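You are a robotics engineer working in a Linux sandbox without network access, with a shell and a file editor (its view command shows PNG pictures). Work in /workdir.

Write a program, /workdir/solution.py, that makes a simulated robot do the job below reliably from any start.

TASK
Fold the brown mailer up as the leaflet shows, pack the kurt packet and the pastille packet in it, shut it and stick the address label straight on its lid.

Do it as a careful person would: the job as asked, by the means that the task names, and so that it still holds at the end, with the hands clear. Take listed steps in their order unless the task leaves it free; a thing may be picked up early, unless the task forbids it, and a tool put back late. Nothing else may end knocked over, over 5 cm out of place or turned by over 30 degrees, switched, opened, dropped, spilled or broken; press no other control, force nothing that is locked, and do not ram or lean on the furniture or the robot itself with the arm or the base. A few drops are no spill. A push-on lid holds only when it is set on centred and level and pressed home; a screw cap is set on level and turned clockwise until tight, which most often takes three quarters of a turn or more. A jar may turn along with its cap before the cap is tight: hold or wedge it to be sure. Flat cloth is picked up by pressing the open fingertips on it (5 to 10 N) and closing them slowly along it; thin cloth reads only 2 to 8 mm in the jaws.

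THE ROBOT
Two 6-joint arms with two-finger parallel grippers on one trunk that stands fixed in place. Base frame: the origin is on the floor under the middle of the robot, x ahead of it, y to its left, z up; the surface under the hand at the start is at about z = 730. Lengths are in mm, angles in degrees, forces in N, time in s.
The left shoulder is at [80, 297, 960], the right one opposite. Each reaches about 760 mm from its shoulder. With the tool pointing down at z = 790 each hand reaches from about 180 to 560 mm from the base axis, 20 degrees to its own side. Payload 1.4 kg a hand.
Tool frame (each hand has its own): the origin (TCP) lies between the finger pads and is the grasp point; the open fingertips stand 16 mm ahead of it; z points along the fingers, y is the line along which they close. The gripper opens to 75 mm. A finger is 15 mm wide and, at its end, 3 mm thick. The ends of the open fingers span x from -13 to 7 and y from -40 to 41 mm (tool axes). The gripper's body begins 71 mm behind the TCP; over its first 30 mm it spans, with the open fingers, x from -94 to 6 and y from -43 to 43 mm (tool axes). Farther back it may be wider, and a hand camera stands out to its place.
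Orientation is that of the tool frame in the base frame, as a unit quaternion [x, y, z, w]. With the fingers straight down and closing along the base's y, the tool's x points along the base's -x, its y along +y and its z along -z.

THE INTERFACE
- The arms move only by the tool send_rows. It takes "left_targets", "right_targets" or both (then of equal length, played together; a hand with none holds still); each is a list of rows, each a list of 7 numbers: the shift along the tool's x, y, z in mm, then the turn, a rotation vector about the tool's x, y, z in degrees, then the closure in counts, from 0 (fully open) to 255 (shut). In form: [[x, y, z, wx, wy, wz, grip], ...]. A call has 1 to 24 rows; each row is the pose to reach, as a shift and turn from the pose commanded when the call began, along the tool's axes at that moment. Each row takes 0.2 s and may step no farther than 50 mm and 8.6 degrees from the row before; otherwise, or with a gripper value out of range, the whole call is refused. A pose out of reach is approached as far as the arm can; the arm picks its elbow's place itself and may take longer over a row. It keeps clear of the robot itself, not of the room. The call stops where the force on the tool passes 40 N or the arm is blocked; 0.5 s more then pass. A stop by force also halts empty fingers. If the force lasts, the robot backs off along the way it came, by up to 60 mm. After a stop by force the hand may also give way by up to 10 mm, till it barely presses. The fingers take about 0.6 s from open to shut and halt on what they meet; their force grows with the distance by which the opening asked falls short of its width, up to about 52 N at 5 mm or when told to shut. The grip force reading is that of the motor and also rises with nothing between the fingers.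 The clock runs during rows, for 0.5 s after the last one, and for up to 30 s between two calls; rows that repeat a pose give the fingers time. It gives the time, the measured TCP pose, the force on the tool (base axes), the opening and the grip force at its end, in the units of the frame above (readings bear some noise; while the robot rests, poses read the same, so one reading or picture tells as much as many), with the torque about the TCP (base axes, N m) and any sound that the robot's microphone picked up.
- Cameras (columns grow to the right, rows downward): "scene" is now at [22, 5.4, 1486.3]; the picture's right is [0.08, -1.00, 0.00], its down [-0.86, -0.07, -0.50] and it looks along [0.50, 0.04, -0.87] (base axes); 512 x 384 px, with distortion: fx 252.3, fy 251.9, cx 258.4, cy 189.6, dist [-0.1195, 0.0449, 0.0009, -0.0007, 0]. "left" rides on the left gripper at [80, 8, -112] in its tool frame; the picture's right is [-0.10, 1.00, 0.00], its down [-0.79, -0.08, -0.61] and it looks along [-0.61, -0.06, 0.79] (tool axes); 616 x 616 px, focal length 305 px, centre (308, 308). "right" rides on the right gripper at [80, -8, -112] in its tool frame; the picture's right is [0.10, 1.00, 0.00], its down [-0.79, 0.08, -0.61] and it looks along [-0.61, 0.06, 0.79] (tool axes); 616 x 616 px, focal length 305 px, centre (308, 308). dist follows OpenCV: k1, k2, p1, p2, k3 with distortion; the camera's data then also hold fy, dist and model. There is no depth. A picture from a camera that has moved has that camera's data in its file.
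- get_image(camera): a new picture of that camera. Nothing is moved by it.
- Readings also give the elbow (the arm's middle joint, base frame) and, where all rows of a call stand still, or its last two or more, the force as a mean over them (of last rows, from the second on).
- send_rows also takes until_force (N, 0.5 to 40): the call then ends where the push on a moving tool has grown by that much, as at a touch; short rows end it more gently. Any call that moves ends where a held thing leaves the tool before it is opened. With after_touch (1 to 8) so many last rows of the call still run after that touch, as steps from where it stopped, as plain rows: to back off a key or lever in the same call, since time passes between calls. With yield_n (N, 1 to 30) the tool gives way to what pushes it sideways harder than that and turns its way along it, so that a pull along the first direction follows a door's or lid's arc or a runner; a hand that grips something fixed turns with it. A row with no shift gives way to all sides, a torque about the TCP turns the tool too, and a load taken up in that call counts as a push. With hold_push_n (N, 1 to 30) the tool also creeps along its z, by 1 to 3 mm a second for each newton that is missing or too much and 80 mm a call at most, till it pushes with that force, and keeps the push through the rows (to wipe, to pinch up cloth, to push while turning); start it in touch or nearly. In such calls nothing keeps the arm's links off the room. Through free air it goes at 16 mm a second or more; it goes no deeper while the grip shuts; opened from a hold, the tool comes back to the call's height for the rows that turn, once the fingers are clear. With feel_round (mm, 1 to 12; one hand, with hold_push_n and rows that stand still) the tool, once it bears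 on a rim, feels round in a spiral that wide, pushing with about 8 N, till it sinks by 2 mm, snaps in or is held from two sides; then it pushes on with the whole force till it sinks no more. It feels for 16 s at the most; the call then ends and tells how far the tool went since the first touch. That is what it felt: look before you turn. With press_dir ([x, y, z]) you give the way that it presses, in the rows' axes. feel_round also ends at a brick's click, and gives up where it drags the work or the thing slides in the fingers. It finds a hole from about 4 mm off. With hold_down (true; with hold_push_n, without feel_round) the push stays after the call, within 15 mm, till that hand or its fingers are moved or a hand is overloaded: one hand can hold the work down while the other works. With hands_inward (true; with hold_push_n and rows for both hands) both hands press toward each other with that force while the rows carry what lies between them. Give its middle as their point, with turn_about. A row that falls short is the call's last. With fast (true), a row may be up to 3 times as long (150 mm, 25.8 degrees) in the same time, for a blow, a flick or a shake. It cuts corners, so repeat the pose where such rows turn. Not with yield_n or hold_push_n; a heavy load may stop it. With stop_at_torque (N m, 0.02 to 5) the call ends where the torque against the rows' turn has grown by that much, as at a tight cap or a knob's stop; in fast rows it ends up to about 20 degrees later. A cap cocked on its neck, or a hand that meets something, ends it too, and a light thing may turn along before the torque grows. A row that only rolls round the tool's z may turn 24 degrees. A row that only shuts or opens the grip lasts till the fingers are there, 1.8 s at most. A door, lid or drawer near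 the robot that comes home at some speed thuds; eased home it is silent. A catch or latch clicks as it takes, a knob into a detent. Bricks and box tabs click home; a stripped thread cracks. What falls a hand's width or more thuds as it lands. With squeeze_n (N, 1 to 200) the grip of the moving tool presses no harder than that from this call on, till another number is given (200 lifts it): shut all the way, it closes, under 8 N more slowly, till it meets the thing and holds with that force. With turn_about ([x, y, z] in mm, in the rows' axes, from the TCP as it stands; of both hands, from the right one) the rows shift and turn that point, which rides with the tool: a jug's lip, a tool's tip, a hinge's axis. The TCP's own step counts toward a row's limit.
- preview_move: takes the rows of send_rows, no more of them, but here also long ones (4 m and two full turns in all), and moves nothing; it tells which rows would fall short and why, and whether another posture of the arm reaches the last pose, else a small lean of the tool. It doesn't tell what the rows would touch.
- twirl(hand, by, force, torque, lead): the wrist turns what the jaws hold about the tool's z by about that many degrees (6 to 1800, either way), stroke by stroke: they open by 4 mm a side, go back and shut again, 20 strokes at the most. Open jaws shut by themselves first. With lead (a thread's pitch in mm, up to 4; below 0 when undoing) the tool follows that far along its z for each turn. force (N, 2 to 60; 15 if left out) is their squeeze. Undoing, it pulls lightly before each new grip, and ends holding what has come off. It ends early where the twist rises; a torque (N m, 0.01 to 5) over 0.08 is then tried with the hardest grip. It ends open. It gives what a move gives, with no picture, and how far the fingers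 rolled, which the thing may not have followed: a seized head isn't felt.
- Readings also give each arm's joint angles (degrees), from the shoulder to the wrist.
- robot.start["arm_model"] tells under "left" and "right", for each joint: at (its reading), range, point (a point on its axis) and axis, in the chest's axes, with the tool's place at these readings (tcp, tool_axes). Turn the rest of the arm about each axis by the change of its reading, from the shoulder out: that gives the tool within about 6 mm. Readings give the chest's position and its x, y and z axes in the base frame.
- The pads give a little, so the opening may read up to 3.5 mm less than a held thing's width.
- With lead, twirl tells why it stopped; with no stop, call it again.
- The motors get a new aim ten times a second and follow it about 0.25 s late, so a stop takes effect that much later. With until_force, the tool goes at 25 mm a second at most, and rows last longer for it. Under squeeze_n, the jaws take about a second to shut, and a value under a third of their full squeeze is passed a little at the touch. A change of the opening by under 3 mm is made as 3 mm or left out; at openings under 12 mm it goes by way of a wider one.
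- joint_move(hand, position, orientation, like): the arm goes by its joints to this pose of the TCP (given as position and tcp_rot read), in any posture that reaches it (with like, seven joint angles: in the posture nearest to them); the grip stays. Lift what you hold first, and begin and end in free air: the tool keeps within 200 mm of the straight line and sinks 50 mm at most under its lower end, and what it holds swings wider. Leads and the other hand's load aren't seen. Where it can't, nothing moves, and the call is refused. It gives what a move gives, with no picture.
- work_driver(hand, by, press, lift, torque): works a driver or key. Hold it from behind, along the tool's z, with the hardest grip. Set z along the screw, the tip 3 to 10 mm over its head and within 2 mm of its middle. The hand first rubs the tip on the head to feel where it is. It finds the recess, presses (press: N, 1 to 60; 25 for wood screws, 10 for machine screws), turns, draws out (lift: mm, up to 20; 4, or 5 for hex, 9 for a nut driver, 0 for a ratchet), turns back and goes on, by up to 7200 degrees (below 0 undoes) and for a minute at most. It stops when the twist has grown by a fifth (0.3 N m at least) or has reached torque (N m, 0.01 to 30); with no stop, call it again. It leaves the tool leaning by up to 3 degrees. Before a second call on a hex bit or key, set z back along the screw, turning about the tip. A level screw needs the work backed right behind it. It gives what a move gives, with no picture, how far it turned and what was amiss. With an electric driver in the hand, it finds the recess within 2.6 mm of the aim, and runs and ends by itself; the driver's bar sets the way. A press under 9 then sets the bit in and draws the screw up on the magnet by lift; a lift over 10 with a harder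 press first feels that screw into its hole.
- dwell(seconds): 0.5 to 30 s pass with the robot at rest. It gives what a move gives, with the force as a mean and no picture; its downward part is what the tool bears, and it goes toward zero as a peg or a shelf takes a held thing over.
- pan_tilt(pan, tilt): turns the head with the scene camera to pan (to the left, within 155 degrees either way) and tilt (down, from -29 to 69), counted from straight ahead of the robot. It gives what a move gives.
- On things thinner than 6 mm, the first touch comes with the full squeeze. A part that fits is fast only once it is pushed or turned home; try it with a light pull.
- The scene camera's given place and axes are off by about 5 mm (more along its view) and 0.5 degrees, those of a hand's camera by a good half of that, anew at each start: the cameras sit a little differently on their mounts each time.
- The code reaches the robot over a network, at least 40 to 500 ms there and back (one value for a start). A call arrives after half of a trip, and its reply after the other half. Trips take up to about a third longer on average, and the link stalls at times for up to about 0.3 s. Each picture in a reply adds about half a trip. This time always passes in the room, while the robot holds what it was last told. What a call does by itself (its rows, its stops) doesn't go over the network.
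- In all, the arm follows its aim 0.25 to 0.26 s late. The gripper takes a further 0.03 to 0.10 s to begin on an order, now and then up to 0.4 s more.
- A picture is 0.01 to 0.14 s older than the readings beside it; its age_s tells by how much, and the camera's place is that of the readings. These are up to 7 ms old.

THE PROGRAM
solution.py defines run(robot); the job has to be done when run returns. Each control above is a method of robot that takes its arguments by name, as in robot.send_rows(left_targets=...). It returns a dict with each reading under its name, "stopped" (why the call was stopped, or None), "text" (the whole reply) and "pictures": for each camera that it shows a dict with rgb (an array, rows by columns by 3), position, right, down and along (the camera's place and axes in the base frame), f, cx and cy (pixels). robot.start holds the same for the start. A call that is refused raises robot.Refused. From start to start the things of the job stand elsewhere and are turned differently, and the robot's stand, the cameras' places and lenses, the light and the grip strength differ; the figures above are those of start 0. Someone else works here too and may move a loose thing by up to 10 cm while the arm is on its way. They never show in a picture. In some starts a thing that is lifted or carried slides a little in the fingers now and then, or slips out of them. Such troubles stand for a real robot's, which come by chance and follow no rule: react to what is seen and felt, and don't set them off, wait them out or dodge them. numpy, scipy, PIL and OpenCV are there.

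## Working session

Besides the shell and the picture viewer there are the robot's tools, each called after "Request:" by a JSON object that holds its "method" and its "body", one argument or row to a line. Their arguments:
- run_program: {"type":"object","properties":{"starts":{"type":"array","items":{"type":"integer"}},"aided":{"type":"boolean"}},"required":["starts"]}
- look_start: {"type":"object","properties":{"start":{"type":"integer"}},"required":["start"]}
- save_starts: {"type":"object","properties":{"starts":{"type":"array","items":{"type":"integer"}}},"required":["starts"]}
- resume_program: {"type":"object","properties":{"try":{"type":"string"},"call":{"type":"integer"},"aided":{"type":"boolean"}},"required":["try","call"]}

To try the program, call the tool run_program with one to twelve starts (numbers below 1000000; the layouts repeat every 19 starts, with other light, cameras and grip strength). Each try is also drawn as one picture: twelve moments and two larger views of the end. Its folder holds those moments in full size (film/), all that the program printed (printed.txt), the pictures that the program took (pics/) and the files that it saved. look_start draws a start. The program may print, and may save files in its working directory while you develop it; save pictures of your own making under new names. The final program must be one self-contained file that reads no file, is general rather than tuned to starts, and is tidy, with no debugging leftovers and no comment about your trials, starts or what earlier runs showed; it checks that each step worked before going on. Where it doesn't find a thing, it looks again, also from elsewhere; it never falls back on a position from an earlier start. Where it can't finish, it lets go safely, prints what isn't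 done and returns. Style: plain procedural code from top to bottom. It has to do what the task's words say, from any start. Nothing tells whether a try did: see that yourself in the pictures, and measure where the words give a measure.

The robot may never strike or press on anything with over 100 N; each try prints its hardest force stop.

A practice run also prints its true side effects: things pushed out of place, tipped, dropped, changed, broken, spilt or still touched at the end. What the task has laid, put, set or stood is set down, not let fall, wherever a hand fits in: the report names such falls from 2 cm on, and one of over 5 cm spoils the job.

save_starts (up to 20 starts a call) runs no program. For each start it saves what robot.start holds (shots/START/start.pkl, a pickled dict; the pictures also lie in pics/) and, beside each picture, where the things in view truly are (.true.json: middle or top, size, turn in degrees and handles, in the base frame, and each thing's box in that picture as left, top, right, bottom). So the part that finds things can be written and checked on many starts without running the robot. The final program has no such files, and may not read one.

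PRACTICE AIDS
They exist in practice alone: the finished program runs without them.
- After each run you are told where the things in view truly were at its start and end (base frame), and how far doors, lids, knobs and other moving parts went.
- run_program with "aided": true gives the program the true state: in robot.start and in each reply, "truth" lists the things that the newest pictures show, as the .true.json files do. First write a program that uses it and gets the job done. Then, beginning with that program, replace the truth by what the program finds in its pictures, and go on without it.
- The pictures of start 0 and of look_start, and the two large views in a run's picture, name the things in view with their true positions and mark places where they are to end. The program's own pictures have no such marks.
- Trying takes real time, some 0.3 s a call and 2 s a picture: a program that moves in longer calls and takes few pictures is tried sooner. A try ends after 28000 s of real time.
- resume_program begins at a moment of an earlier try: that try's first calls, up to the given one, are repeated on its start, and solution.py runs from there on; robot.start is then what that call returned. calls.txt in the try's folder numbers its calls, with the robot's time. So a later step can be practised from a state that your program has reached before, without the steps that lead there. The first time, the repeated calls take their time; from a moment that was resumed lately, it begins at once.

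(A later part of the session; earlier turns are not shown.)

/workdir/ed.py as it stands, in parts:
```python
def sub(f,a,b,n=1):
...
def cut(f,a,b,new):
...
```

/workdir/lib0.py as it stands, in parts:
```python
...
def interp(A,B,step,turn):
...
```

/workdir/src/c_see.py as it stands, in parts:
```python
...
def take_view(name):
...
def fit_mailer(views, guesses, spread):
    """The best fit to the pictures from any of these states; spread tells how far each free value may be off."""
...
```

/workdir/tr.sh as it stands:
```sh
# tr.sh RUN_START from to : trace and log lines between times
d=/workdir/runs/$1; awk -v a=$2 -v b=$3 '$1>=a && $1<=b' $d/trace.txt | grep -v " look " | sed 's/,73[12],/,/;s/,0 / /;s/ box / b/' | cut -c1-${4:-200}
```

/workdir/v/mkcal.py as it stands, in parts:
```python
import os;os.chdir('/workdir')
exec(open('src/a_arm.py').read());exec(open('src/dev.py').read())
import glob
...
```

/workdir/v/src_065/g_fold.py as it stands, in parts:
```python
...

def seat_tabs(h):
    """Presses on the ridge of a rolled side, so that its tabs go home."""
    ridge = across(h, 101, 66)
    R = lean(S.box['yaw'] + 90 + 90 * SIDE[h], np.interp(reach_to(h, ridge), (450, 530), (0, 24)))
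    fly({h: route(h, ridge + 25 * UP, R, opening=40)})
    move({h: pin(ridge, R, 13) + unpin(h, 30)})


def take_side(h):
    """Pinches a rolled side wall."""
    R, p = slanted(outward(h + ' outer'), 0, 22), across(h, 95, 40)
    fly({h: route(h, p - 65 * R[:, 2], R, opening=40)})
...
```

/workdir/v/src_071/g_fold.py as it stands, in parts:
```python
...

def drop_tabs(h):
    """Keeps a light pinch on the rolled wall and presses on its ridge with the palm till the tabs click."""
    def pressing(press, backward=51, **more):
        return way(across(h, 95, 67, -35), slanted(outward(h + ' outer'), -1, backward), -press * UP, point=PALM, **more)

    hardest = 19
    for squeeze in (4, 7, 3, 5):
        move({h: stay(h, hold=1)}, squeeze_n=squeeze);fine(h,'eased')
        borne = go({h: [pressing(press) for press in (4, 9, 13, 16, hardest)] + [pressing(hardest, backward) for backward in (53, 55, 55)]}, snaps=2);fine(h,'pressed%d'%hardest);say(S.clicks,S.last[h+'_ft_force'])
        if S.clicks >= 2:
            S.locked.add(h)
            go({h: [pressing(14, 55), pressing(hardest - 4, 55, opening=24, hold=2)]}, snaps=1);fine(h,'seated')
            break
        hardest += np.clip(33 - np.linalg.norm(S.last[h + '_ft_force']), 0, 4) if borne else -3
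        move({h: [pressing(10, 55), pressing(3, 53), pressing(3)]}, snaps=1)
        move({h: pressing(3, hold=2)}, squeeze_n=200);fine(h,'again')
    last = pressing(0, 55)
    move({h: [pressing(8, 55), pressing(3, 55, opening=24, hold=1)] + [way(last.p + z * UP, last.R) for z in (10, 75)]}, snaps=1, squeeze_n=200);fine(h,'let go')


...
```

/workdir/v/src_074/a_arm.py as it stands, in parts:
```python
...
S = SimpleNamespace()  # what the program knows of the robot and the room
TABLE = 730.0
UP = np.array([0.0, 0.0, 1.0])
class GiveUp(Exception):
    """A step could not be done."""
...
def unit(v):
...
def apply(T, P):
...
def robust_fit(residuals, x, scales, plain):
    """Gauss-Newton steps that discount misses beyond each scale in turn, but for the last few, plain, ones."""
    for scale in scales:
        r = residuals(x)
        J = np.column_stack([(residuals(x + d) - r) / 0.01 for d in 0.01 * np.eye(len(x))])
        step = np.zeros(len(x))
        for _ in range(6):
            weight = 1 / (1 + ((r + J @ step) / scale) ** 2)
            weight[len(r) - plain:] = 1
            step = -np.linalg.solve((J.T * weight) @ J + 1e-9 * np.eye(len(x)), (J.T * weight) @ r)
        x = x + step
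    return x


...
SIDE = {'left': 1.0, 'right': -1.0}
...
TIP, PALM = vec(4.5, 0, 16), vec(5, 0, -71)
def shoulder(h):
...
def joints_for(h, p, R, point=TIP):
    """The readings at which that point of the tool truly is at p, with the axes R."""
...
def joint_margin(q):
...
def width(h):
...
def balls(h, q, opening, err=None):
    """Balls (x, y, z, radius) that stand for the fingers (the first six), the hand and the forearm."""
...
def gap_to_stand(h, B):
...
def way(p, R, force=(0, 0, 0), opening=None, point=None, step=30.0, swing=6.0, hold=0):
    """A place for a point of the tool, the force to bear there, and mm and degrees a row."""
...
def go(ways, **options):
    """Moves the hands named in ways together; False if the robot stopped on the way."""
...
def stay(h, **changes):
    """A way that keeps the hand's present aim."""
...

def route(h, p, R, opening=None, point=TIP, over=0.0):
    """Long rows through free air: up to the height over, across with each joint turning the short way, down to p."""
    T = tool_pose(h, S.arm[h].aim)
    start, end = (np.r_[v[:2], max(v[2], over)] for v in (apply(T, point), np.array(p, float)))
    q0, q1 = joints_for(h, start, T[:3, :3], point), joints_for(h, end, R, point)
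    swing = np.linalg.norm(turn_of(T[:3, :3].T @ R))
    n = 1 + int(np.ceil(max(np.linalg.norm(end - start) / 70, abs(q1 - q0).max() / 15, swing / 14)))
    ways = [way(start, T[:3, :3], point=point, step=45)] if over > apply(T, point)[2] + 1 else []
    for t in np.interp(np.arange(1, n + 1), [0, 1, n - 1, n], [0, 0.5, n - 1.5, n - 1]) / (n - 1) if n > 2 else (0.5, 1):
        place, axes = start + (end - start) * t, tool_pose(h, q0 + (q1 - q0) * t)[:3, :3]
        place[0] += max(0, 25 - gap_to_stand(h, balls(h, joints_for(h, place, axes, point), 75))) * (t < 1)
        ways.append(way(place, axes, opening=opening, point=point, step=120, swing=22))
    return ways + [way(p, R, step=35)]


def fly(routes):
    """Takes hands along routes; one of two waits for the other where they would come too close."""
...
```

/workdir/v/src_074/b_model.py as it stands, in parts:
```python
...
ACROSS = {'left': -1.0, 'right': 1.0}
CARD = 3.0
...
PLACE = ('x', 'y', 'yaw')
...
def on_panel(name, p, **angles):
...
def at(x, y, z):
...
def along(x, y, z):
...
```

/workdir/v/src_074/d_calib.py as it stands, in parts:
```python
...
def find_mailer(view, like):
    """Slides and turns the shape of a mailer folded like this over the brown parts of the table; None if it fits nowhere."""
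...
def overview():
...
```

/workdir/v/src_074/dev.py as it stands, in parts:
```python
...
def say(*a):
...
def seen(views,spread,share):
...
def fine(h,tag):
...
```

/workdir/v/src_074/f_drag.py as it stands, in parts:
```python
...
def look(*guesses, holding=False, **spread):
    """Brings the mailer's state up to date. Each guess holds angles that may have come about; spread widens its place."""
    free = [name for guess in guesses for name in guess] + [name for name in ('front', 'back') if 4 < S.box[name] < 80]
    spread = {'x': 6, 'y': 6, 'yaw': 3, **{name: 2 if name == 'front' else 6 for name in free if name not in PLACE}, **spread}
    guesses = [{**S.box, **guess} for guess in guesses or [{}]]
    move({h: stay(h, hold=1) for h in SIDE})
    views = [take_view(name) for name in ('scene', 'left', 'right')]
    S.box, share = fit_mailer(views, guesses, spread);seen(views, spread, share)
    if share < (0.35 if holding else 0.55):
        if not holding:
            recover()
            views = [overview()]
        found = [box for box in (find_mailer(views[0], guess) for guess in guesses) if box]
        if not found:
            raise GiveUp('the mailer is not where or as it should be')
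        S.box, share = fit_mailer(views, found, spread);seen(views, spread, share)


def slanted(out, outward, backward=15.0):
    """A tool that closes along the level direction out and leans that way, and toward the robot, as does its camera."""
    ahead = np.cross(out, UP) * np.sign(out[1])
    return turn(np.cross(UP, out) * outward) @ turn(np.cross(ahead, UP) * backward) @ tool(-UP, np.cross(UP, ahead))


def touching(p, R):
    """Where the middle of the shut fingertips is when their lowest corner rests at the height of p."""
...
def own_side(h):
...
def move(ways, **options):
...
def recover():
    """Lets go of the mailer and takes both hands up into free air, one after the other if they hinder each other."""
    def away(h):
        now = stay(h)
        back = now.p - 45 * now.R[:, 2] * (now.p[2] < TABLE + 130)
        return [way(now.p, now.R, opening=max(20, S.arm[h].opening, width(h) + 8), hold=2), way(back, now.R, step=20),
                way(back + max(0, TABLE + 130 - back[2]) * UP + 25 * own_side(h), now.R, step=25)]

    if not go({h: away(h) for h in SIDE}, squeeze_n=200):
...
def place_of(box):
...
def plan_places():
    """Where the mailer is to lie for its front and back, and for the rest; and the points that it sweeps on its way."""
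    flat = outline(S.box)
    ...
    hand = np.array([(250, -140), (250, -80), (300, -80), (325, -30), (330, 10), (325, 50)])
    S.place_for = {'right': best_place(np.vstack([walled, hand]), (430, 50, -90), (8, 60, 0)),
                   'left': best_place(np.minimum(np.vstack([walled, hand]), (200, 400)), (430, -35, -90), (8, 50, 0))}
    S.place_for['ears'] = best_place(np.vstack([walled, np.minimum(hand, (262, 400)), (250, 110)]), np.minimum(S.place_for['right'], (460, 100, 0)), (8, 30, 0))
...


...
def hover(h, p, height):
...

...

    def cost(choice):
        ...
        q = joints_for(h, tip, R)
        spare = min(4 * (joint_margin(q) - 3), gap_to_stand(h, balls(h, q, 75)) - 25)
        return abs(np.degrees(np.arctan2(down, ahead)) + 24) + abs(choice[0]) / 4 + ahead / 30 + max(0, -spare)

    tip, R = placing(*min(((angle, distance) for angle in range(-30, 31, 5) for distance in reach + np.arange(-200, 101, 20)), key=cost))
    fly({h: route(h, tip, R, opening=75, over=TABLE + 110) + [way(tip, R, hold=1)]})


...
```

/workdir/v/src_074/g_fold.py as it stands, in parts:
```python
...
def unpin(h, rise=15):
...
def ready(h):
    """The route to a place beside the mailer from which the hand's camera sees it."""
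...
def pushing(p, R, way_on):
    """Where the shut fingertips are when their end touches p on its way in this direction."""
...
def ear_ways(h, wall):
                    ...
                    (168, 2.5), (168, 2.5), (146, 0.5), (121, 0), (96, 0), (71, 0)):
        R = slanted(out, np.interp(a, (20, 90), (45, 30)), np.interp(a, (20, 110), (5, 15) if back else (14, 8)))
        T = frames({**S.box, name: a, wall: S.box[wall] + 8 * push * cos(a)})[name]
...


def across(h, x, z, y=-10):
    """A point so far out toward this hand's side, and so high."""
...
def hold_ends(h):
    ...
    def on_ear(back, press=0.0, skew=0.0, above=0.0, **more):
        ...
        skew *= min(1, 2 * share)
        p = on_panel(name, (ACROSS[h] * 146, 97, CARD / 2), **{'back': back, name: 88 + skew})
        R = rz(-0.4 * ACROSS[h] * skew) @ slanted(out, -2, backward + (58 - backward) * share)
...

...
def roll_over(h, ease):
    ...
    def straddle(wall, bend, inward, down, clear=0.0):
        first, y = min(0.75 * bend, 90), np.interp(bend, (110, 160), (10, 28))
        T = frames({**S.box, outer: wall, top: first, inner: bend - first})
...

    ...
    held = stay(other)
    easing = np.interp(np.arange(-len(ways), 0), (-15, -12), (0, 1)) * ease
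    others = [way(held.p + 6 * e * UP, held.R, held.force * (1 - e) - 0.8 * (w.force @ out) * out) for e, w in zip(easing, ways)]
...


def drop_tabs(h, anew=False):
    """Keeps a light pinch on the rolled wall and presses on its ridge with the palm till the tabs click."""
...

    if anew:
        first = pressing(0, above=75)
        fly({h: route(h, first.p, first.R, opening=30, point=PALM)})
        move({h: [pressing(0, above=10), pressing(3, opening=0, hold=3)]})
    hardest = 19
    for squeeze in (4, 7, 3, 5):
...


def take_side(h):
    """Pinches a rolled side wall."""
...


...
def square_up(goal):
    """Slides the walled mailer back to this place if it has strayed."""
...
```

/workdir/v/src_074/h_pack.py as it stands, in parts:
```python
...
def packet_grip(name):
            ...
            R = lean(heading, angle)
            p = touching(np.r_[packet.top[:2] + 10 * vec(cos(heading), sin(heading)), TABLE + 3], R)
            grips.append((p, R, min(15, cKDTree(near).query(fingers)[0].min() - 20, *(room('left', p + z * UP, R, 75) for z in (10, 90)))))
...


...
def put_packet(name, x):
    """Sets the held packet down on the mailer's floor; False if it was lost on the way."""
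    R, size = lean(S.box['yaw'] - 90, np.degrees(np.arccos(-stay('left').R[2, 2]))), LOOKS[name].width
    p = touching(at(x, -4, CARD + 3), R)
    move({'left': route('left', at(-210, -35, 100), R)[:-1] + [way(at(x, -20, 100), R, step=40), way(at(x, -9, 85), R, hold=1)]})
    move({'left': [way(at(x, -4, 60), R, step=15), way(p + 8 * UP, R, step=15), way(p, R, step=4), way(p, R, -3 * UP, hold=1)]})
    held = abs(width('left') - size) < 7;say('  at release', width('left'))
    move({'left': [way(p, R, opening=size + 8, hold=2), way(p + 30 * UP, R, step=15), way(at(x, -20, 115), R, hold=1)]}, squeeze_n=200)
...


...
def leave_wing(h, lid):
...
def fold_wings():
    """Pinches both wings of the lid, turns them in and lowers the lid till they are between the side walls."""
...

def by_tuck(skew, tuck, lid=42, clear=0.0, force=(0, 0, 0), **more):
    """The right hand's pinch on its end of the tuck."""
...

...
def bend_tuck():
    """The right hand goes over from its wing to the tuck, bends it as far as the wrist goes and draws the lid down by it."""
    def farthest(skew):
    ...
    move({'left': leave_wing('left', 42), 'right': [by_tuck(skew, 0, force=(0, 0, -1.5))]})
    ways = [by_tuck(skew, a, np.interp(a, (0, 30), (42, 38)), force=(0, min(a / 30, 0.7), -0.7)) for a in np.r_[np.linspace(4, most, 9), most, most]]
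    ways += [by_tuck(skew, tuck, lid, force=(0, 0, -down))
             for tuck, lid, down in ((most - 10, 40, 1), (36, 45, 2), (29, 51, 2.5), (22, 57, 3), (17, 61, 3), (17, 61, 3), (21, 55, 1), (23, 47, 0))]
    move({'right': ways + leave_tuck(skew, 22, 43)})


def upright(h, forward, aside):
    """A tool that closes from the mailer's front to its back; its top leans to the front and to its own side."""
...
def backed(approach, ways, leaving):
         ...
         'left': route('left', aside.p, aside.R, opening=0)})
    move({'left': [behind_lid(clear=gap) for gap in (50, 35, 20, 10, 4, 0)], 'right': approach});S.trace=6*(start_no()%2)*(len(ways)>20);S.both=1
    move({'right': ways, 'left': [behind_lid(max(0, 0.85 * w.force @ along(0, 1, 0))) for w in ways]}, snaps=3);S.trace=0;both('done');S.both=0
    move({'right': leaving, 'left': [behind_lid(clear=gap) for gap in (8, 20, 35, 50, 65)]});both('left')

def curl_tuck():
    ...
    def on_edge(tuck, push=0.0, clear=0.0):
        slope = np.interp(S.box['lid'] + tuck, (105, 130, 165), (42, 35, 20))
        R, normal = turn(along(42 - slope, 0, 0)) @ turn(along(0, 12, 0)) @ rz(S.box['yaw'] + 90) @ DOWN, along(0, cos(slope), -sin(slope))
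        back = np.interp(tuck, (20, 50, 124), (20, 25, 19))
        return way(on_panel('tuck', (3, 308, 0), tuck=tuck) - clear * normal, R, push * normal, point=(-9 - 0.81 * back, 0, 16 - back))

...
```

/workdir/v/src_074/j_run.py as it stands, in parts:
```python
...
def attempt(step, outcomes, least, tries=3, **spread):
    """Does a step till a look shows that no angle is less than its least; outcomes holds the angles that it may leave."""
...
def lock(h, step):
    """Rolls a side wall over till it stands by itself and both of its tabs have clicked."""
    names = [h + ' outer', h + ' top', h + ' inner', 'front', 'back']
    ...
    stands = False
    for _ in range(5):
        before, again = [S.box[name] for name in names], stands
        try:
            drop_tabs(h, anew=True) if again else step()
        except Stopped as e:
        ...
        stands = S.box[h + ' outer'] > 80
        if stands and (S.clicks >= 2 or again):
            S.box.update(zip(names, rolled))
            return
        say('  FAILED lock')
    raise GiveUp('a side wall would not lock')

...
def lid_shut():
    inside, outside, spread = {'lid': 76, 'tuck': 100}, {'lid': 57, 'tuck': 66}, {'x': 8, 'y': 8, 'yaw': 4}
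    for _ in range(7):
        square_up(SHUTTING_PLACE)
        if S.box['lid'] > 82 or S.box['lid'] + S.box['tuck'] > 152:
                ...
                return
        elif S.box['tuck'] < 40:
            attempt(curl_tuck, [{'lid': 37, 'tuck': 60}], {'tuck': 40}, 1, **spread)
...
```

```bash
cd /workdir; sh tr.sh 074_start271 759 781 200; for s in 251 254 255 256 258 259; do grep -A3 "LOOK" runs/074_start$s/log.txt | grep "lid [0-9]*(\(8[0-9]\|9[0-9]\))" | cut -c1-120; done; sed -n 1,60p src/d_calib.py
```

```text
759.1 backed R 2,17,123 o-11,34,34 f-3,6,4 w63 L 2,77,43 o-1,6,-2 f0,2,2 w0 b450,60,-91 B91 iR86 lid35 tR94 tuck64 wL86 wR85
761.4 backed STOP R 8,25,156 o0,0 f0,-1,0 w61 L -66,108,67 o0,0,0 f0,0,0 w0 b425,60,-89,0 lid24 tuck57 wL79 wR79
763.8 recover L -130,112,129 o-3,6,-1 f1,-1,-4 w19 R 32,27,155 o0,2,-1 f-8,8,1 w69 b425,59,-90 wL80
772.5 slide_between L 53,-113,44 o4,0,-4 f0,1,4 w0 R 34,176,46 o-1,3,-2 f-2,1,5 w51 b438,85,778,177,47 B89 lid-37 tuck119 wL49 wR53
776.5 slide_between L 29,-108,51 o-6,0,2 f1,1,-5 w0 R 32,175,51 o1,-3,2 f-7,-4,-5 w51 b451,88,785,180,57 B90 lid-22 tuck113
778.7 slide_between L 14,-281,148 o2,0,-2 f9,2,-1 w0 R 23,113,158 o-17,-5,8 f8,-1 w50 b451,-26,741,-175,5 B89 lid-37 tuck82
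  LOOK 24 t612 share 0.92 x 451(451) y 53(53) yaw -86(-86) lid 87(91) tuck 96(89)
  LOOK 25 t555 share 0.98 x 458(458) y 54(54) yaw -84(-84) lid 87(91) tuck 95(89)
  LOOK 22 t596 share 0.91 x 450(450) y 53(53) yaw -85(-85) lid 98(91) tuck 89(89)
  LOOK 24 t547 share 0.96 x 446(446) y 54(54) yaw -86(-86) lid 108(91) tuck 73(89)
  LOOK 21 t558 share 0.96 x 452(452) y 54(54) yaw -84(-84) lid 99(91) tuck 78(89)
  LOOK 25 t597 share 0.97 x 452(452) y 50(50) yaw -85(-85) lid 84(83) tuck 96(96)

# ---------------------------------------------------------------- finding the blank, calibrating on it

ARM_SPREAD = np.repeat([3.0, 3.0, 2.0, 10.0, 0.3, 2.7], 3)
SCENE_SPREAD = np.repeat([0.5, 5.0], 3)
FINGER_ENDS = np.array([(5.8, 39.4, 16), (5.8, -39.4, 16)])


def flat_blank(x, y, yaw):
    return {**{name: 0.0 for name in PANELS}, 'x': x, 'y': y, 'yaw': yaw}


def from_above(view, image, z, xs, ys):
    """The image as a map of the level z, rows along x and columns along y; NaN where it can't be seen."""
    X, Y = np.meshgrid(xs, ys, indexing='ij')
    uv = pixels(view, camera_pose(view), np.stack([X, Y, 0 * X + z], -1))
    return sample(np.where(view.hidden, np.nan, image), uv)


def find_mailer(view, like):
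    """Slides and turns the shape of a mailer folded like this over the brown parts of the table; None if it fits nowhere."""
    cell, half, eye = 5.0, 85, camera_pose(view)[:3, 3]
    xs, ys = np.arange(-200, 1100, cell), np.arange(-850, 850, cell)
    red = from_above(view, view.red, TABLE + CARD, xs, ys)
    bare = np.nanpercentile(red[(xs > 270) & (xs < 680)][:, abs(ys) < 450], 30)
    brown = np.nan_to_num(np.where(np.isnan(red), np.nan, np.where(red > bare + 0.28, 1, -1))).astype(np.float32)
    best = (0.55, None)
    for yaw in np.arange(-180, 180, 4.0):
        shape = np.zeros((2 * half + 1,) * 2, np.uint8)
        for T, slab in zip(frames({**like, 'yaw': yaw}).values(), SLABS):
            rays = apply(T, slab[1]) - eye
            shadow = eye + rays * (TABLE + CARD - eye[2]) / rays[:, 2:] - (like['x'], like['y'], 0)
            cv2.fillPoly(shape, [np.rint(shadow[:, 1::-1] / cell + half).astype(np.int32)], 1)
        rim = cv2.dilate(shape, np.ones((9, 9), np.uint8)) - shape
        score = cv2.matchTemplate(brown, (shape / shape.sum() - rim / rim.sum()).astype(np.float32) / 2, cv2.TM_CCORR)
        i, j = np.unravel_index(score.argmax(), score.shape)
        if score[i, j] > best[0]:
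            best = (score[i, j], {**like, 'x': xs[i + half], 'y': ys[j + half], 'yaw': yaw})
    return best[1] and fit_mailer([view], [best[1]], {'x': 6, 'y': 6, 'yaw': 3})[0]


def turned_to_fit(view, box):
    """The pose of a hand's camera, which may be several degrees off, turned so that it sees the flat blank where it is."""
    camera, pivot = camera_pose(view), pivot_of(view)
    sort_pixels(view, camera, box)
    kind = np.pad(cv2.GaussianBlur(view.kind, (0, 0), 3), 1)
    panel, P, out = EDGE_PANEL[::3], EDGE_POINT[::3], np.cross(EDGE_WAY[::3], UP) * 5
    turns = np.array(np.meshgrid(*[np.arange(-7.5, 8, 1.25)] * 3)).reshape(3, -1).T
    Rs = Rot.from_rotvec(turns, degrees=True).as_matrix()
    sides = []
    for s in (1, -1):
        uv = pixels(view, camera, (placed(box, panel, P + s * out) - pivot) @ Rs + pivot)
        u, v = np.moveaxis(np.rint(uv).clip(-1, len(view.kind)).astype(int) + 1, -1, 0)
        sides.append(kind[v, u])
    score = np.minimum(np.maximum(*sides), -np.minimum(*sides)).clip(0).sum(1)
    return nudge(np.r_[turns[score.argmax()], 0, 0, 0], pivot) @ camera


def sighting(view, box, camera, reaches):
    """The camera's pose in the flat blank's axes as one picture tells it, and how firmly; None if too little of it fits."""
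```

```bash
cd /workdir; cat ed.py; cat > /tmp/e1.py <<'E'
import sys;sys.path.insert(0,'/workdir')
from ed import *
A,F,G,H,J='src/a_arm.py','src/f_drag.py','src/g_fold.py','src/h_pack.py','src/j_run.py'
# stretched arm
sub(A,'''def route(h, p, R, opening=None''','''def drawn_in(h, p, R, point=TIP):
    """That place, moved toward the shoulder till the elbow is well bent: a stretched arm swings and misreads forces."""
    nearer = p + np.arange(0, 200, 5)[:, None] * unit((shoulder(h) - p) * (1, 1, 0))
    return next((near for near in nearer if joints_for(h, near, R, point)[2] > 36), p)


def route(h, p, R, opening=None''')
sub(A,'''    start, end = (np.r_[v[:2], max(v[2], over)] for v in (apply(T, point), np.array(p, float)))
''','''    start, end = (drawn_in(h, np.r_[v[:2], over], axes, point) if over > v[2] else v for v, axes in ((apply(T, point), T[:3, :3]), (p, R)))
''')
sub(A,'''        place[0] += max(0, 25''','''        place = drawn_in(h, place, axes, point) if t < 1 else place
        place[0] += max(0, 25''')
sub(F,'''        back = now.p - 45 * now.R[:, 2] * (now.p[2] < TABLE + 130)
        return [way(now.p, now.R, opening=max(20, S.arm[h].opening, width(h) + 8), hold=2), way(back, now.R, step=20),
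                way(back + max(0, TABLE + 130 - back[2]) * UP + 25 * own_side(h), now.R, step=25)]
''','''        back = now.p - 50 * now.R[:, 2] * (now.p[2] < TABLE + 200)
        above = back + max(0, TABLE + 130 - back[2]) * UP + 25 * own_side(h)
        return [way(now.p, now.R, opening=max(20, S.arm[h].opening, width(h) + 8), hold=2)] + [
            way(drawn_in(h, p, now.R, S.arm[h].point), now.R, step=22) for p in (back, above)]
''')
sub(F,'''        spare = min(4 * (joint_margin(q) - 3), gap_to_stand(h, balls(h, q, 75)) - 25)
''','''        spare = min(4 * (joint_margin(q) - 3), 4 * (q[2] - 55), gap_to_stand(h, balls(h, q, 75)) - 25)
''')
sub(F,"reach + np.arange(-200, 101, 20)), key=cost))","reach + np.arange(-240, 101, 20)), key=cost))")
sub(F,"+ [way(tip, R, hold=1)]})","+ [way(tip, R, hold=2)]})")
# look
cut(F,'''    free = [name for guess''','''def slanted''','''    free = [name for guess in guesses for name in guess]
    free += [name for name, low in (('front', 4), ('back', 4), ('lid', 20)) if low < S.box[name] < 80]
    spread = {'x': 6, 'y': 6, 'yaw': 3, **{name: 2 if name == 'front' else 6 for name in free if name not in PLACE}, **spread}
    guesses = [{**S.box, **guess} for guess in guesses or [{}]]
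    move({h: stay(h, hold=1) for h in SIDE})
    views = [take_view(name) for name in ('scene', 'left', 'right')]
    S.box, share = fit_mailer(views, guesses, spread);seen(views, spread, share)
    if holding and share < 0.3:
        S.box = guesses[0]
    elif share < 0.55 and not holding:
        recover()
        views = [overview()]
        S.box, share = fit_mailer(views, guesses, spread);seen(views, spread, share)
        for found in filter(None, (find_mailer(views[0], guess) for guess in guesses)):
            box, better = fit_mailer(views, [found], spread);say('  search',place_of(box),better)
            if better > share + 0.15:
                S.box, share = box, better
        if share < 0.35:
            raise GiveUp('the mailer is not where or as it should be')


''')
# ears
sub(F,"(430, 50, -90), (8, 60, 0))","(436, 50, -90), (8, 60, 0))")
sub(F,"(430, -35, -90), (8, 50, 0))","(436, -35, -90), (8, 50, 0))")
sub(G,"np.interp(a, (20, 110), (5, 15) if back else (14, 8))","np.interp(a, (-40, 20, 110), (5, 5, 15) if back else (7, 14, 8))")
# left lock
sub(G,"(ACROSS[h] * 146, 97, CARD / 2)","(ACROSS[h] * 146, 100.5, CARD / 2)")
sub(G,"np.interp(bend, (110, 160), (10, 28))","np.interp(bend, (110, 160), (16, 36))")
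sub(G,"(-15, -12), (0, 1)) * ease","(-15, -12, -5, -2), (0, 1, 1, 0.3)) * ease")
sub(G,"def drop_tabs(h, anew=False):","def drop_tabs(h):")
cut(G,"    if anew:\n","    hardest = 19","")
sub(G,'''def take_side(h):''','''def seat_tabs(h):
    """Presses shut fingertips on the middle of a rolled wall's ridge."""
    R = upright(h, 12, -3)
    p = pushing(across(h, 91, 66, 0), R, -UP)
    fly({h: route(h, p + 45 * UP, R, opening=0, over=TABLE + 130)})
    go({h: [way(p + z * UP, R) for z in (25, 12, 4, 0)] + [way(p, R, -press * UP) for press in (3, 8, 13, 18, 22, 25, 25)]});fine(h,'seat');say(S.clicks,S.last[h+'_ft_force'])
    move({h: unpin(h, 70)}, snaps=1)
    fly({h: ready(h)});fine(h,'seat left')


def take_side(h):''')
cut(G,'''def upright(''','''XXXX''','') if 0 else None
sub(J,'''    """Rolls a side wall over till it stands by itself and both of its tabs have clicked."""''','''    """Rolls a side wall over till it stands by itself, then presses its tabs home."""''')
sub(J,"drop_tabs(h, anew=True) if again else step()","seat_tabs(h) if again else step()")
sub(J,"        if stands and (S.clicks >= 2 or again):","        if stands and again:")
sub(J,"        say('  FAILED lock')\n","        if not stands: say('  FAILED lock')\n")
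sub(J,"    for _ in range(5):\n        before, again","    for _ in range(6):\n        before, again")
# packets
sub(H,"packet.top[:2] + 10 * vec","packet.top[:2] + 17 * vec")
cut(H,"    p = touching(at(x, -4, CARD + 3), R)","    held = abs","""    p = touching(at(x, 0, CARD + 3), R)
    move({'left': route('left', at(-210, -35, 100), R)[:-1] + [way(at(x, -27, 100), R, step=40), way(at(x, -17, 85), R, hold=1)]})
    move({'left': [way(at(x, -12, 60), R, step=15), way(p + along(0, -12, 9), R, step=15), way(p + 6 * UP, R, step=5), way(p, R, step=3), way(p, R, -3 * UP, hold=1)]})
""")
sub(H,'''"""Sets the held packet down on the mailer's floor; False''','''"""Sets the held packet down on the mailer's floor, against the back wall to leave room for the tuck; False''')
# tuck
cut(H,'''    ways = [by_tuck(skew, a, np.interp(a, (0, 30), (42, 38))''','''    move({'right': ways + leave_tuck''','''    ways = [by_tuck(skew, tuck, lid, force=(0, 0, -down))
            for tuck, lid, down in ((0, 47, 2), (1, 53, 2.5), (2, 59, 3), (3, 65, 3), (3, 70, 3), (3, 70, 3), (4, 62, 1.5), (5, 53, 0.7), (6, 45, 0.7))]
    ways += [by_tuck(skew, a, np.interp(a, (0, 30), (42, 38)), force=(0, min(a / 30, 0.7), -0.7)) for a in np.r_[np.linspace(10, most, 8), most, most]]
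    ways += [by_tuck(skew, tuck, lid, force=(0, 0, -down)) for tuck, lid, down in ((most - 10, 40, 1), (32, 45, 1.5), (26, 49, 1.5), (23, 47, 0))]
''')
sub(H,'''bends it as far as the wrist goes and draws the lid down by it."""''','''draws the lid down by it and bends it as far as the wrist goes."""''')
cut(H,'''        slope = np.interp(S.box['lid'] + tuck''','''        R, normal =''','''        lid = np.interp(tuck, (25, 90), (S.box['lid'] - 2, 44))
        slope = np.interp(lid + tuck, (105, 130, 165), (42, 35, 20))
''')
sub(H,"on_panel('tuck', (3, 308, 0), tuck=tuck) - clear","on_panel('tuck', (3, 308, 0), lid=lid, tuck=tuck) - clear")
sub(H,"(50, 35, 20, 10, 4, 0)], 'right': approach})","(50, 35, 20, 10, 4, 0)], 'right': approach}, snaps=2)")
sub(H,"for gap in (8, 20, 35, 50, 65)]})","for gap in (8, 20, 35, 50, 65)]}, snaps=2)")
sub(H,'''def by_tuck(''','''def refold_wings():
    fold_wings()
    move({h: leave_wing(h, 42) for h in SIDE})


def by_tuck(''')
sub(J,'''        elif S.box['tuck'] < 40:''','''        elif S.box['lid'] < 30:
            attempt(refold_wings, [{'lid': 41, 'tuck': S.box['tuck']}], {'lid': 30}, 1, **spread)
        elif S.box['tuck'] < 40:''')
sub(J,"    for _ in range(7):\n        square_up(SH","    for _ in range(9):\n        square_up(SH")
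E
python3 /tmp/e1.py; grep -n "^def upright" src/*.py; sh mk.sh; sh mocks.sh 0 5 10 12; for s in 0 5 10 12; do echo == $s; grep "GRAZE\|beyond\|GAVE\|Error\|most" /tmp/mock_$s.txt | cut -c1-150; done
```

```text
def sub(f,a,b,n=1):
    s=open(f).read();assert s.count(a)>=1,('missing',f,a[:60]);assert n!=1 or s.count(a)==1,('many',f,a[:60]);open(f,'w').write(s.replace(a,b))
def cut(f,a,b,new):
    s=open(f).read();i=s.index(a);j=s.index(b,i+1) if b else len(s);open(f,'w').write(s[:i]+new+s[j:])
src/h_pack.py:153:def upright(h, forward, aside):
== 0 places [410. -15.  -4.] {'right': ([436.,  65., -90.]), 'left': ([436., -35., -90.]), 'ears': ([436.,  65., -90.])}
  GRAZE feeder t53 cal gap 13 at [  88. -256.   85.]
  GRAZE feeder t56 cal gap 17 at [  89. -253.   87.]
== 5 places [410.  35.  -4.] {'right': ([436., 125., -90.]), 'left': ([436. ,   2.5, -90. ]), 'ears': ([436., 100., -90.])}
  GRAZE friction t415 move left 44 [-17.  62.  38.  66. 112.  60.] take_packet
== 10 places [410.  85.  -4.] {'right': ([436., 185., -90.]), 'left': ([436.,  65., -90.]), 'ears': ([436. , 122.5, -90. ])}
  GRAZE feeder t68 cal gap 21 at [ 113. -224.   87.]
  GRAZE feeder t70 cal gap 18 at [ 104. -237.   91.]
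  GRAZE feeder t72 cal gap 22 at [  92. -251.   97.]
  GRAZE friction t260 move left 42 [-7. 78. 40. 62. 44. -5.] fold_ears
  GRAZE feeder t473 slide_between gap 19 at [224. -64.  89.]
  GRAZE feeder t476 slide_between gap 20 at [233. -52.  87.]
  GRAZE feeder t524 slide_between gap 19 at [224. -64.  89.]
== 12 places [410.  10.  -4.] {'right': ([436., 110., -90.]), 'left': ([436., -10., -90.]), 'ears': ([436., 100., -90.])}
  GRAZE feeder t54 cal gap 19 at [ 101. -242.   94.]
  GRAZE feeder t104 raise_front gap 19 at [ 107. -221.   86.]
  GRAZE feeder t184 take_front gap 20 at [334.  36.  95.]
  GRAZE feeder t190 slip_under gap 20 at [332.  36.  95.]
  GRAZE feeder t192 raise_side gap 18 at [319.  36.  87.]
== 0
  GRAZE feeder t53 cal gap 13 at [  88. -256.   85.]
  GRAZE feeder t56 cal gap 17 at [  89. -253.   87.]
GRAZE ---- done ready 71.2
  GRAZE fly t90 left raise_front [409.5 -15.1  -4.6] 4 row 0 ball 1 tuck
  GRAZE move t93 left raise_front [409.5 -15.1  -4.6] -16 row 11 ball 6 tuck
  GRAZE move t98 left raise_front [409.5 -15.1  -4.6] -16 row 1 ball 6 tuck
GRAZE ---- done front 112.8
  GRAZE move t131 left raise_back [409.5 -15.1  -4.6] -35 row 12 ball 15 tuck
GRAZE ---- done back 141.0
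  GRAZE move t149 left slide_to [409.5 -15.1  -4.6] -15 row 11 ball 14 left wing
GRAZE ---- done carry 158.9
  GRAZE friction t168 fly right 34 [ 7. 62. 46. 56. 46. 15.] fold_ears
  GRAZE friction t171 move right 29 [10. 72. 52. 38. 47. 19.] fold_ears
GRAZE ---- done sideR 202.1
GRAZE ---- done shift 216.0
  GRAZE friction t226 fly left 34 [ 4. 62. 46. 59. 46. 11.] fold_ears
  GRAZE friction t228 move left 29 [ 4. 72. 52. 44. 46. 11.] fold_ears
GRAZE ---- done sideL 259.2
  GRAZE friction t259 fly right 25 [21. 49. 58. 63. 95. 21.] take_front
GRAZE ---- done lockL 319.6
GRAZE ---- done lockR 366.4
  GRAZE friction t366 fly left 25 [-24.  49.  58.  51.  90.   0.] hover
GRAZE ---- done pack 410.4
  GRAZE friction t410 fly left 24 [  1.  45.  60.  72.  53. -89.] fold_wings
  GRAZE friction t413 move right 25 [ 17.  47.  59.  59.  55. -69.] fold_wings
  GRAZE friction t415 move right 25 [ 17.  47.  59.  59.  55. -64.] fold_wings
beyond reach right [381.  -22.  849.2] [ 16.   53.1 135.8 -90.1  33.5  99. ]
beyond reach right [381.  -22.  849.2] [ 16.   53.1 135.8 -90.1  33.5  99. ]
beyond reach right [381.  -22.  849.2] [ 16.   53.1 135.8 -90.1  33.5  99. ]
beyond reach right [381.  -22.  849.2] [ 16.   53.1 135.8 -90.1  33.5  99. ]
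beyond reach right [381.  -22.  849.2] [ 16.   53.1 135.8 -90.1  33.5  99. ]
beyond reach right [381.  -22.  849.2] [ 16.   53.1 135.8 -90.1  33.5  99. ]
beyond reach right [381.  -22.  849.2] [ 16.   53.1 135.8 -90.1  33.5  99. ]
beyond reach right [381.  -22.  849.2] [ 16.   53.1 135.8 -90.1  33.5  99. ]
GRAZE ---- done wings 441.5
  GRAZE friction t452 fly left 25 [ -0.  57.  58.  63.  42. -47.] backed
  GRAZE friction t454 move left 25 [  1.  57.  60.  59.  42. -45.] backed
  GRAZE friction t454 move right 26 [43. 44. 57. 70. 81. 41.] backed
  GRAZE move t457 right backed [443.  55. -88.] -12 row 11 ball 10 tuck
  GRAZE friction t457 move right 24 [43. 43. 59. 69. 81. 42.] backed
  GRAZE friction t462 move left 25 [ -0.  57.  58.  63.  42. -47.] backed
  GRAZE friction t464 move left 25 [ -0.  57.  58.  63.  42. -47.] look
  GRAZE friction t465 fly right 26 [47. 37. 57. 73. 84. 25.] backed
  GRAZE friction t465 fly left 25 [ -0.  57.  58.  63.  42. -47.] backed
  GRAZE friction t468 move left 25 [  1.  57.  60.  59.  42. -45.] backed
  GRAZE move t471 right backed [443.  55. -88.] -7 row 19 ball 7 tuck
  GRAZE move t476 right backed [443.  55. -88.] 2 row 0 ball 7 tuck
  GRAZE friction t476 move left 25 [ -0.  57.  58.  63.  42. -47.] backed
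  GRAZE friction t479 move left 25 [ -0.  57.  58.  63.  42. -47.] look
  GRAZE friction t480 fly left 27 [ -0.  56.  56.  66.  42. -47.] press_home
GRAZE ---- done shut 490.6
  GRAZE friction t503 fly right 25 [-18.  44.  58.  84.  74.  -3.] take_label
  GRAZE move t521 right lay_label [463.  40. -90.] 0 row 6 ball 9 right outer
  GRAZE move t531 right lay_label [463.  40. -90.] 0 row 0 ball 9 right outer
  GRAZE friction t541 fly left 40 [30. 58. 41. 67. 97. 29.] press_label
  GRAZE friction t544 move left 28 [31. 57. 53. 57. 98. 30.] press_label
GRAZE ---- done label 558.2
GRAZE ---- done clear 561.3
== 5
  GRAZE friction t2 fly right 24 [31. 42. 59. 73. 92. 21.] cal
  GRAZE friction t10 fly right 35 [ 35.  56.  45.  71.  80. -54.] cal
  GRAZE friction t13 fly right 29 [ 32.  52.  52.  67.  76. -58.] cal
GRAZE ---- done ready 74.7
  GRAZE fly t93 left raise_front [410.2  35.5  -4.4] 4 row 0 ball 1 tuck
  GRAZE move t96 left raise_front [410.2  35.5  -4.4] -16 row 11 ball 6 tuck
  GRAZE move t102 left raise_front [410.2  35.5  -4.4] -16 row 1 ball 6 tuck
GRAZE ---- done front 116.2
  GRAZE move t134 left raise_back [410.2  35.5  -4.4] -35 row 12 ball 15 tuck
GRAZE ---- done back 144.4
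  GRAZE move t152 left slide_to [410.2  35.5  -4.4] -16 row 12 ball 14 left wing
GRAZE ---- done carry 162.6
  GRAZE friction t172 fly right 35 [11. 63. 45. 53. 47. 20.] fold_ears
  GRAZE friction t175 move right 31 [14. 74. 50. 36. 48. 24.] fold_ears
GRAZE ---- done sideR 218.8
GRAZE ---- done shift 233.1
  GRAZE friction t243 fly left 38 [ 0. 64. 43. 65. 45.  5.] fold_ears
  GRAZE friction t245 move left 30 [ 0. 73. 50. 49. 45.  5.] fold_ears
GRAZE ---- done sideL 276.2
  GRAZE fly t324 left seat_tabs [436.    2.5 -90. ] 5 row 4 ball 8 tuck
GRAZE ---- done lockL 336.1
GRAZE ---- done lockR 383.7
  GRAZE friction t410 fly left 44 [-17.  62.  38.  66. 112.  60.] take_packet
  GRAZE friction t412 move left 30 [-17.  66.  50.  51. 112.  60.] take_packet
  GRAZE friction t415 move left 44 [-17.  62.  38.  66. 112.  60.] take_packet
  GRAZE friction t417 move left 28 [-15.  55.  53.  58. 110.  55.] put_packet
GRAZE ---- done pack 430.1
  GRAZE friction t430 fly left 24 [  1.  45.  60.  72.  53. -89.] fold_wings
  GRAZE friction t433 move right 25 [ 17.  47.  59.  59.  55. -69.] fold_wings
  GRAZE friction t435 move right 25 [ 17.  47.  59.  59.  55. -64.] fold_wings
beyond reach right [381.  -22.  849.2] [ 16.   53.1 135.8 -90.1  33.5  99. ]
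beyond reach right [381.  -22.  849.2] [ 16.   53.1 135.8 -90.1  33.5  99. ]
beyond reach right [381.  -22.  849.2] [ 16.   53.1 135.8 -90.1  33.5  99. ]
beyond reach right [381.  -22.  849.2] [ 16.   53.1 135.8 -90.1  33.5  99. ]
beyond reach right [381.  -22.  849.2] [ 16.   53.1 135.8 -90.1  33.5  99. ]
beyond reach right [381.  -22.  849.2] [ 16.   53.1 135.8 -90.1  33.5  99. ]
beyond reach right [381.  -22.  849.2] [ 16.   53.1 135.8 -90.1  33.5  99. ]
beyond reach right [381.  -22.  849.2] [ 16.   53.1 135.8 -90.1  33.5  99. ]
GRAZE ---- done wings 461.2
  GRAZE friction t471 fly left 25 [ -0.  57.  58.  63.  42. -47.] backed
  GRAZE friction t474 move left 25 [  1.  57.  60.  59.  42. -45.] backed
  GRAZE friction t474 move right 26 [43. 44. 57. 70. 81. 41.] backed
  GRAZE move t476 right backed [443.  55. -88.] -12 row 11 ball 10 tuck
  GRAZE friction t476 move right 24 [43. 43. 59. 69. 81. 42.] backed
  GRAZE friction t481 move left 25 [ -0.  57.  58.  63.  42. -47.] backed
  GRAZE friction t484 move left 25 [ -0.  57.  58.  63.  42. -47.] look
  GRAZE friction t485 fly right 26 [47. 37. 57. 73. 84. 25.] backed
  GRAZE friction t485 fly left 25 [ -0.  57.  58.  63.  42. -47.] backed
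  GRAZE friction t488 move left 25 [  1.  57.  60.  59.  42. -45.] backed
  GRAZE move t494 right backed [443.  55. -88.] -1 row 2 ball 7 tuck
  GRAZE move t496 right backed [443.  55. -88.] -7 row 1 ball 7 tuck
  GRAZE move t498 right backed [443.  55. -88.] 2 row 0 ball 7 tuck
  GRAZE friction t498 move left 25 [ -0.  57.  58.  63.  42. -47.] backed
  GRAZE friction t500 move left 25 [ -0.  57.  58.  63.  42. -47.] look
  GRAZE friction t502 fly left 27 [ -0.  56.  56.  66.  42. -47.] press_home
GRAZE ---- done shut 512.4
  GRAZE friction t562 fly left 40 [30. 58. 41. 67. 97. 29.] press_label
  GRAZE friction t564 move left 28 [31. 57. 53. 57. 98. 30.] press_label
GRAZE ---- done label 579.0
GRAZE ---- done clear 582.1
== 10
  GRAZE friction t40 move left 25 [-23.  57.  57.  65.  90.  68.] shove
  GRAZE friction t45 fly left 31 [-24.  55.  49.  70.  90.  47.] hover
  GRAZE feeder t68 cal gap 21 at [ 113. -224.   87.]
  GRAZE feeder t70 cal gap 18 at [ 104. -237.   91.]
  GRAZE feeder t72 cal gap 22 at [  92. -251.   97.]
GRAZE ---- done ready 88.2
  GRAZE fly t107 left raise_front [406.1  84.5  -6.2] 4 row 0 ball 1 tuck
  GRAZE move t110 left raise_front [406.1  84.5  -6.2] -16 row 11 ball 6 tuck
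  GRAZE move t115 left raise_front [406.1  84.5  -6.2] -16 row 1 ball 6 tuck
GRAZE ---- done front 130.1
  GRAZE move t148 left raise_back [406.1  84.5  -6.2] -35 row 21 ball 15 tuck
GRAZE ---- done back 158.5
  GRAZE move t166 left slide_to [406.1  84.5  -6.2] -23 row 13 ball 14 left wing
GRAZE ---- done carry 176.4
  GRAZE friction t186 fly right 37 [14. 64. 43. 52. 48. 23.] fold_ears
  GRAZE friction t189 move right 33 [16. 75. 47. 35. 49. 26.] fold_ears
GRAZE ---- done sideR 233.3
  GRAZE friction t233 fly right 38 [ 52.  56.  42.  65.  72. -35.] take_front
  GRAZE friction t237 move right 28 [ 51.  62.  53.  49.  72. -36.] take_front
  GRAZE friction t239 move right 28 [ 51.  62.  53.  49.  72. -36.] slide_to
GRAZE ---- done shift 247.6
  GRAZE friction t257 fly left 42 [-7. 75. 40. 64. 44. -5.] fold_ears
  GRAZE friction t260 move left 42 [-7. 78. 40. 62. 44. -5.] fold_ears
GRAZE ---- done sideL 291.4
  GRAZE friction t291 fly right 25 [ 34.  49.  58.  54. 104.  31.] take_front
  GRAZE fly t338 left seat_tabs [436.  65. -90.] 5 row 4 ball 8 tuck
GRAZE ---- done lockL 349.6
  GRAZE friction t361 move right 26 [ 51.  61.  57.  38. 116.  45.] roll_over
GRAZE ---- done lockR 398.2
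  GRAZE friction t420 fly left 24 [-24.  49.  59.  56.  90.  -0.] hover
GRAZE ---- done pack 441.6
  GRAZE friction t442 fly left 24 [  1.  45.  60.  72.  53. -89.] fold_wings
  GRAZE friction t444 move right 25 [ 17.  47.  59.  59.  55. -69.] fold_wings
  GRAZE friction t447 move right 25 [ 17.  47.  59.  59.  55. -64.] fold_wings
beyond reach right [381.  -22.  849.2] [ 16.   53.1 135.8 -90.1  33.5  99. ]
beyond reach right [381.  -22.  849.2] [ 16.   53.1 135.8 -90.1  33.5  99. ]
beyond reach right [381.  -22.  849.2] [ 16.   53.1 135.8 -90.1  33.5  99. ]
beyond reach right [381.  -22.  849.2] [ 16.   53.1 135.8 -90.1  33.5  99. ]
beyond reach right [381.  -22.  849.2] [ 16.   53.1 135.8 -90.1  33.5  99. ]
beyond reach right [381.  -22.  849.2] [ 16.   53.1 135.8 -90.1  33.5  99. ]
beyond reach right [381.  -22.  849.2] [ 16.   53.1 135.8 -90.1  33.5  99. ]
beyond reach right [381.  -22.  849.2] [ 16.   53.1 135.8 -90.1  33.5  99. ]
GRAZE ---- done wings 472.7
  GRAZE feeder t473 slide_between gap 19 at [224. -64.  89.]
  GRAZE feeder t476 slide_between gap 20 at [233. -52.  87.]
  GRAZE friction t483 fly left 25 [ -0.  57.  58.  63.  42. -47.] backed
  GRAZE friction t486 move left 25 [  1.  57.  60.  59.  42. -45.] backed
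  GRAZE friction t486 move right 26 [43. 44. 57. 70. 81. 41.] backed
  GRAZE move t488 right backed [443.  55. -88.] -12 row 11 ball 10 tuck
  GRAZE friction t488 move right 24 [43. 43. 59. 69. 81. 42.] backed
  GRAZE friction t493 move left 25 [ -0.  57.  58.  63.  42. -47.] backed
  GRAZE friction t495 move left 25 [ -0.  57.  58.  63.  42. -47.] look
  GRAZE friction t496 fly right 26 [47. 37. 57. 73. 84. 25.] backed
  GRAZE friction t496 fly left 25 [ -0.  57.  58.  63.  42. -47.] backed
  GRAZE friction t500 move left 25 [  1.  57.  60.  59.  42. -45.] backed
  GRAZE move t502 right backed [443.  55. -88.] -7 row 19 ball 7 tuck
  GRAZE move t508 right backed [443.  55. -88.] 2 row 0 ball 7 tuck
  GRAZE friction t508 move left 25 [ -0.  57.  58.  63.  42. -47.] backed
  GRAZE friction t510 move left 25 [ -0.  57.  58.  63.  42. -47.] look
  GRAZE friction t511 fly left 27 [ -0.  56.  56.  66.  42. -47.] press_home
GRAZE ---- done shut 521.8
  GRAZE feeder t524 slide_between gap 19 at [224. -64.  89.]
  GRAZE friction t532 fly right 24 [ 8. 42. 59. 78. 90. -0.] hover
  GRAZE friction t572 fly left 40 [30. 58. 41. 67. 97. 29.] press_label
  GRAZE friction t574 move left 28 [31. 57. 53. 57. 98. 30.] press_label
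GRAZE ---- done label 589.0
GRAZE ---- done clear 592.1
== 12
  GRAZE friction t10 fly right 28 [ 36.  52.  53.  67.  80. -53.] cal
  GRAZE friction t13 fly right 24 [ 33.  48.  59.  63.  76. -57.] cal
  GRAZE feeder t54 cal gap 19 at [ 101. -242.   94.]
GRAZE ---- done ready 72.4
  GRAZE fly t91 left raise_front [407.5  11.6  -7.1] 4 row 0 ball 1 tuck
  GRAZE move t94 left raise_front [407.5  11.6  -7.1] -16 row 11 ball 6 tuck
  GRAZE move t99 left raise_front [407.5  11.6  -7.1] -16 row 1 ball 6 tuck
  GRAZE feeder t104 raise_front gap 19 at [ 107. -221.   86.]
GRAZE ---- done front 113.7
  GRAZE move t132 left raise_back [407.5  11.6  -7.1] -35 row 12 ball 15 tuck
GRAZE ---- done back 141.9
  GRAZE move t150 left slide_to [407.5  11.6  -7.1] -12 row 16 ball 12 tuck
GRAZE ---- done carry 159.7
  GRAZE friction t169 fly right 35 [11. 63. 45. 53. 47. 20.] fold_ears
  GRAZE friction t172 move right 31 [14. 74. 50. 36. 48. 24.] fold_ears
  GRAZE feeder t184 take_front gap 20 at [334.  36.  95.]
  GRAZE feeder t190 slip_under gap 20 at [332.  36.  95.]
  GRAZE feeder t192 raise_side gap 18 at [319.  36.  87.]
GRAZE ---- done sideR 202.9
GRAZE ---- done shift 217.0
  GRAZE friction t226 fly left 36 [ 1. 63. 44. 63. 45.  7.] fold_ears
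  GRAZE friction t229 move left 30 [ 1. 72. 51. 47. 45.  7.] fold_ears
GRAZE ---- done sideL 260.2
  GRAZE friction t260 fly right 24 [24. 48. 59. 60. 97. 23.] take_front
GRAZE ---- done lockL 320.8
GRAZE ---- done lockR 368.2
  GRAZE move t399 left put_packet [463.  40. -90.] 3 row 11 ball 8 tuck
  GRAZE move t402 left put_packet [463.  40. -90.] -12 row 11 ball 9 lid
  GRAZE friction t402 move left 24 [35. 62. 59. 48. 97. 35.] put_packet
  GRAZE move t406 left put_packet [463.  40. -90.] -13 row 4 ball 8 lid
  GRAZE friction t406 move left 26 [37. 51. 56. 62. 97. 36.] put_packet
GRAZE ---- done pack 410.6
  GRAZE friction t411 fly left 24 [  1.  45.  60.  72.  53. -89.] fold_wings
  GRAZE friction t414 move right 25 [ 17.  47.  59.  59.  55. -69.] fold_wings
  GRAZE friction t416 move right 25 [ 17.  47.  59.  59.  55. -64.] fold_wings
beyond reach right [381.  -22.  849.2] [ 16.   53.1 135.8 -90.1  33.5  99. ]
beyond reach right [381.  -22.  849.2] [ 16.   53.1 135.8 -90.1  33.5  99. ]
beyond reach right [381.  -22.  849.2] [ 16.   53.1 135.8 -90.1  33.5  99. ]
beyond reach right [381.  -22.  849.2] [ 16.   53.1 135.8 -90.1  33.5  99. ]
beyond reach right [381.  -22.  849.2] [ 16.   53.1 135.8 -90.1  33.5  99. ]
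beyond reach right [381.  -22.  849.2] [ 16.   53.1 135.8 -90.1  33.5  99. ]
beyond reach right [381.  -22.  849.2] [ 16.   53.1 135.8 -90.1  33.5  99. ]
beyond reach right [381.  -22.  849.2] [ 16.   53.1 135.8 -90.1  33.5  99. ]
GRAZE ---- done wings 441.7
  GRAZE friction t452 fly left 25 [ -0.  57.  58.  63.  42. -47.] backed
  GRAZE friction t454 move left 25 [  1.  57.  60.  59.  42. -45.] backed
  GRAZE friction t454 move right 26 [43. 44. 57. 70. 81. 41.] backed
  GRAZE move t457 right backed [443.  55. -88.] -12 row 11 ball 10 tuck
  GRAZE friction t457 move right 24 [43. 43. 59. 69. 81. 42.] backed
  GRAZE friction t462 move left 25 [ -0.  57.  58.  63.  42. -47.] backed
  GRAZE friction t464 move left 25 [ -0.  57.  58.  63.  42. -47.] look
  GRAZE friction t465 fly right 26 [47. 37. 57. 73. 84. 25.] backed
  GRAZE friction t465 fly left 25 [ -0.  57.  58.  63.  42. -47.] backed
  GRAZE friction t468 move left 25 [  1.  57.  60.  59.  42. -45.] backed
  GRAZE move t471 right backed [443.  55. -88.] -7 row 19 ball 7 tuck
  GRAZE move t476 right backed [443.  55. -88.] 2 row 0 ball 7 tuck
  GRAZE friction t476 move left 25 [ -0.  57.  58.  63.  42. -47.] backed
  GRAZE friction t479 move left 25 [ -0.  57.  58.  63.  42. -47.] look
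  GRAZE friction t480 fly left 27 [ -0.  56.  56.  66.  42. -47.] press_home
GRAZE ---- done shut 490.8
  GRAZE move t521 right lay_label [463.  40. -90.] -1 row 5 ball 9 right top
  GRAZE move t531 right lay_label [463.  40. -90.] -1 row 0 ball 9 right top
  GRAZE friction t541 fly left 40 [30. 58. 41. 67. 97. 29.] press_label
  GRAZE friction t544 move left 28 [31. 57. 53. 57. 98. 30.] press_label
GRAZE ---- done label 558.2
GRAZE ---- done clear 561.3
```

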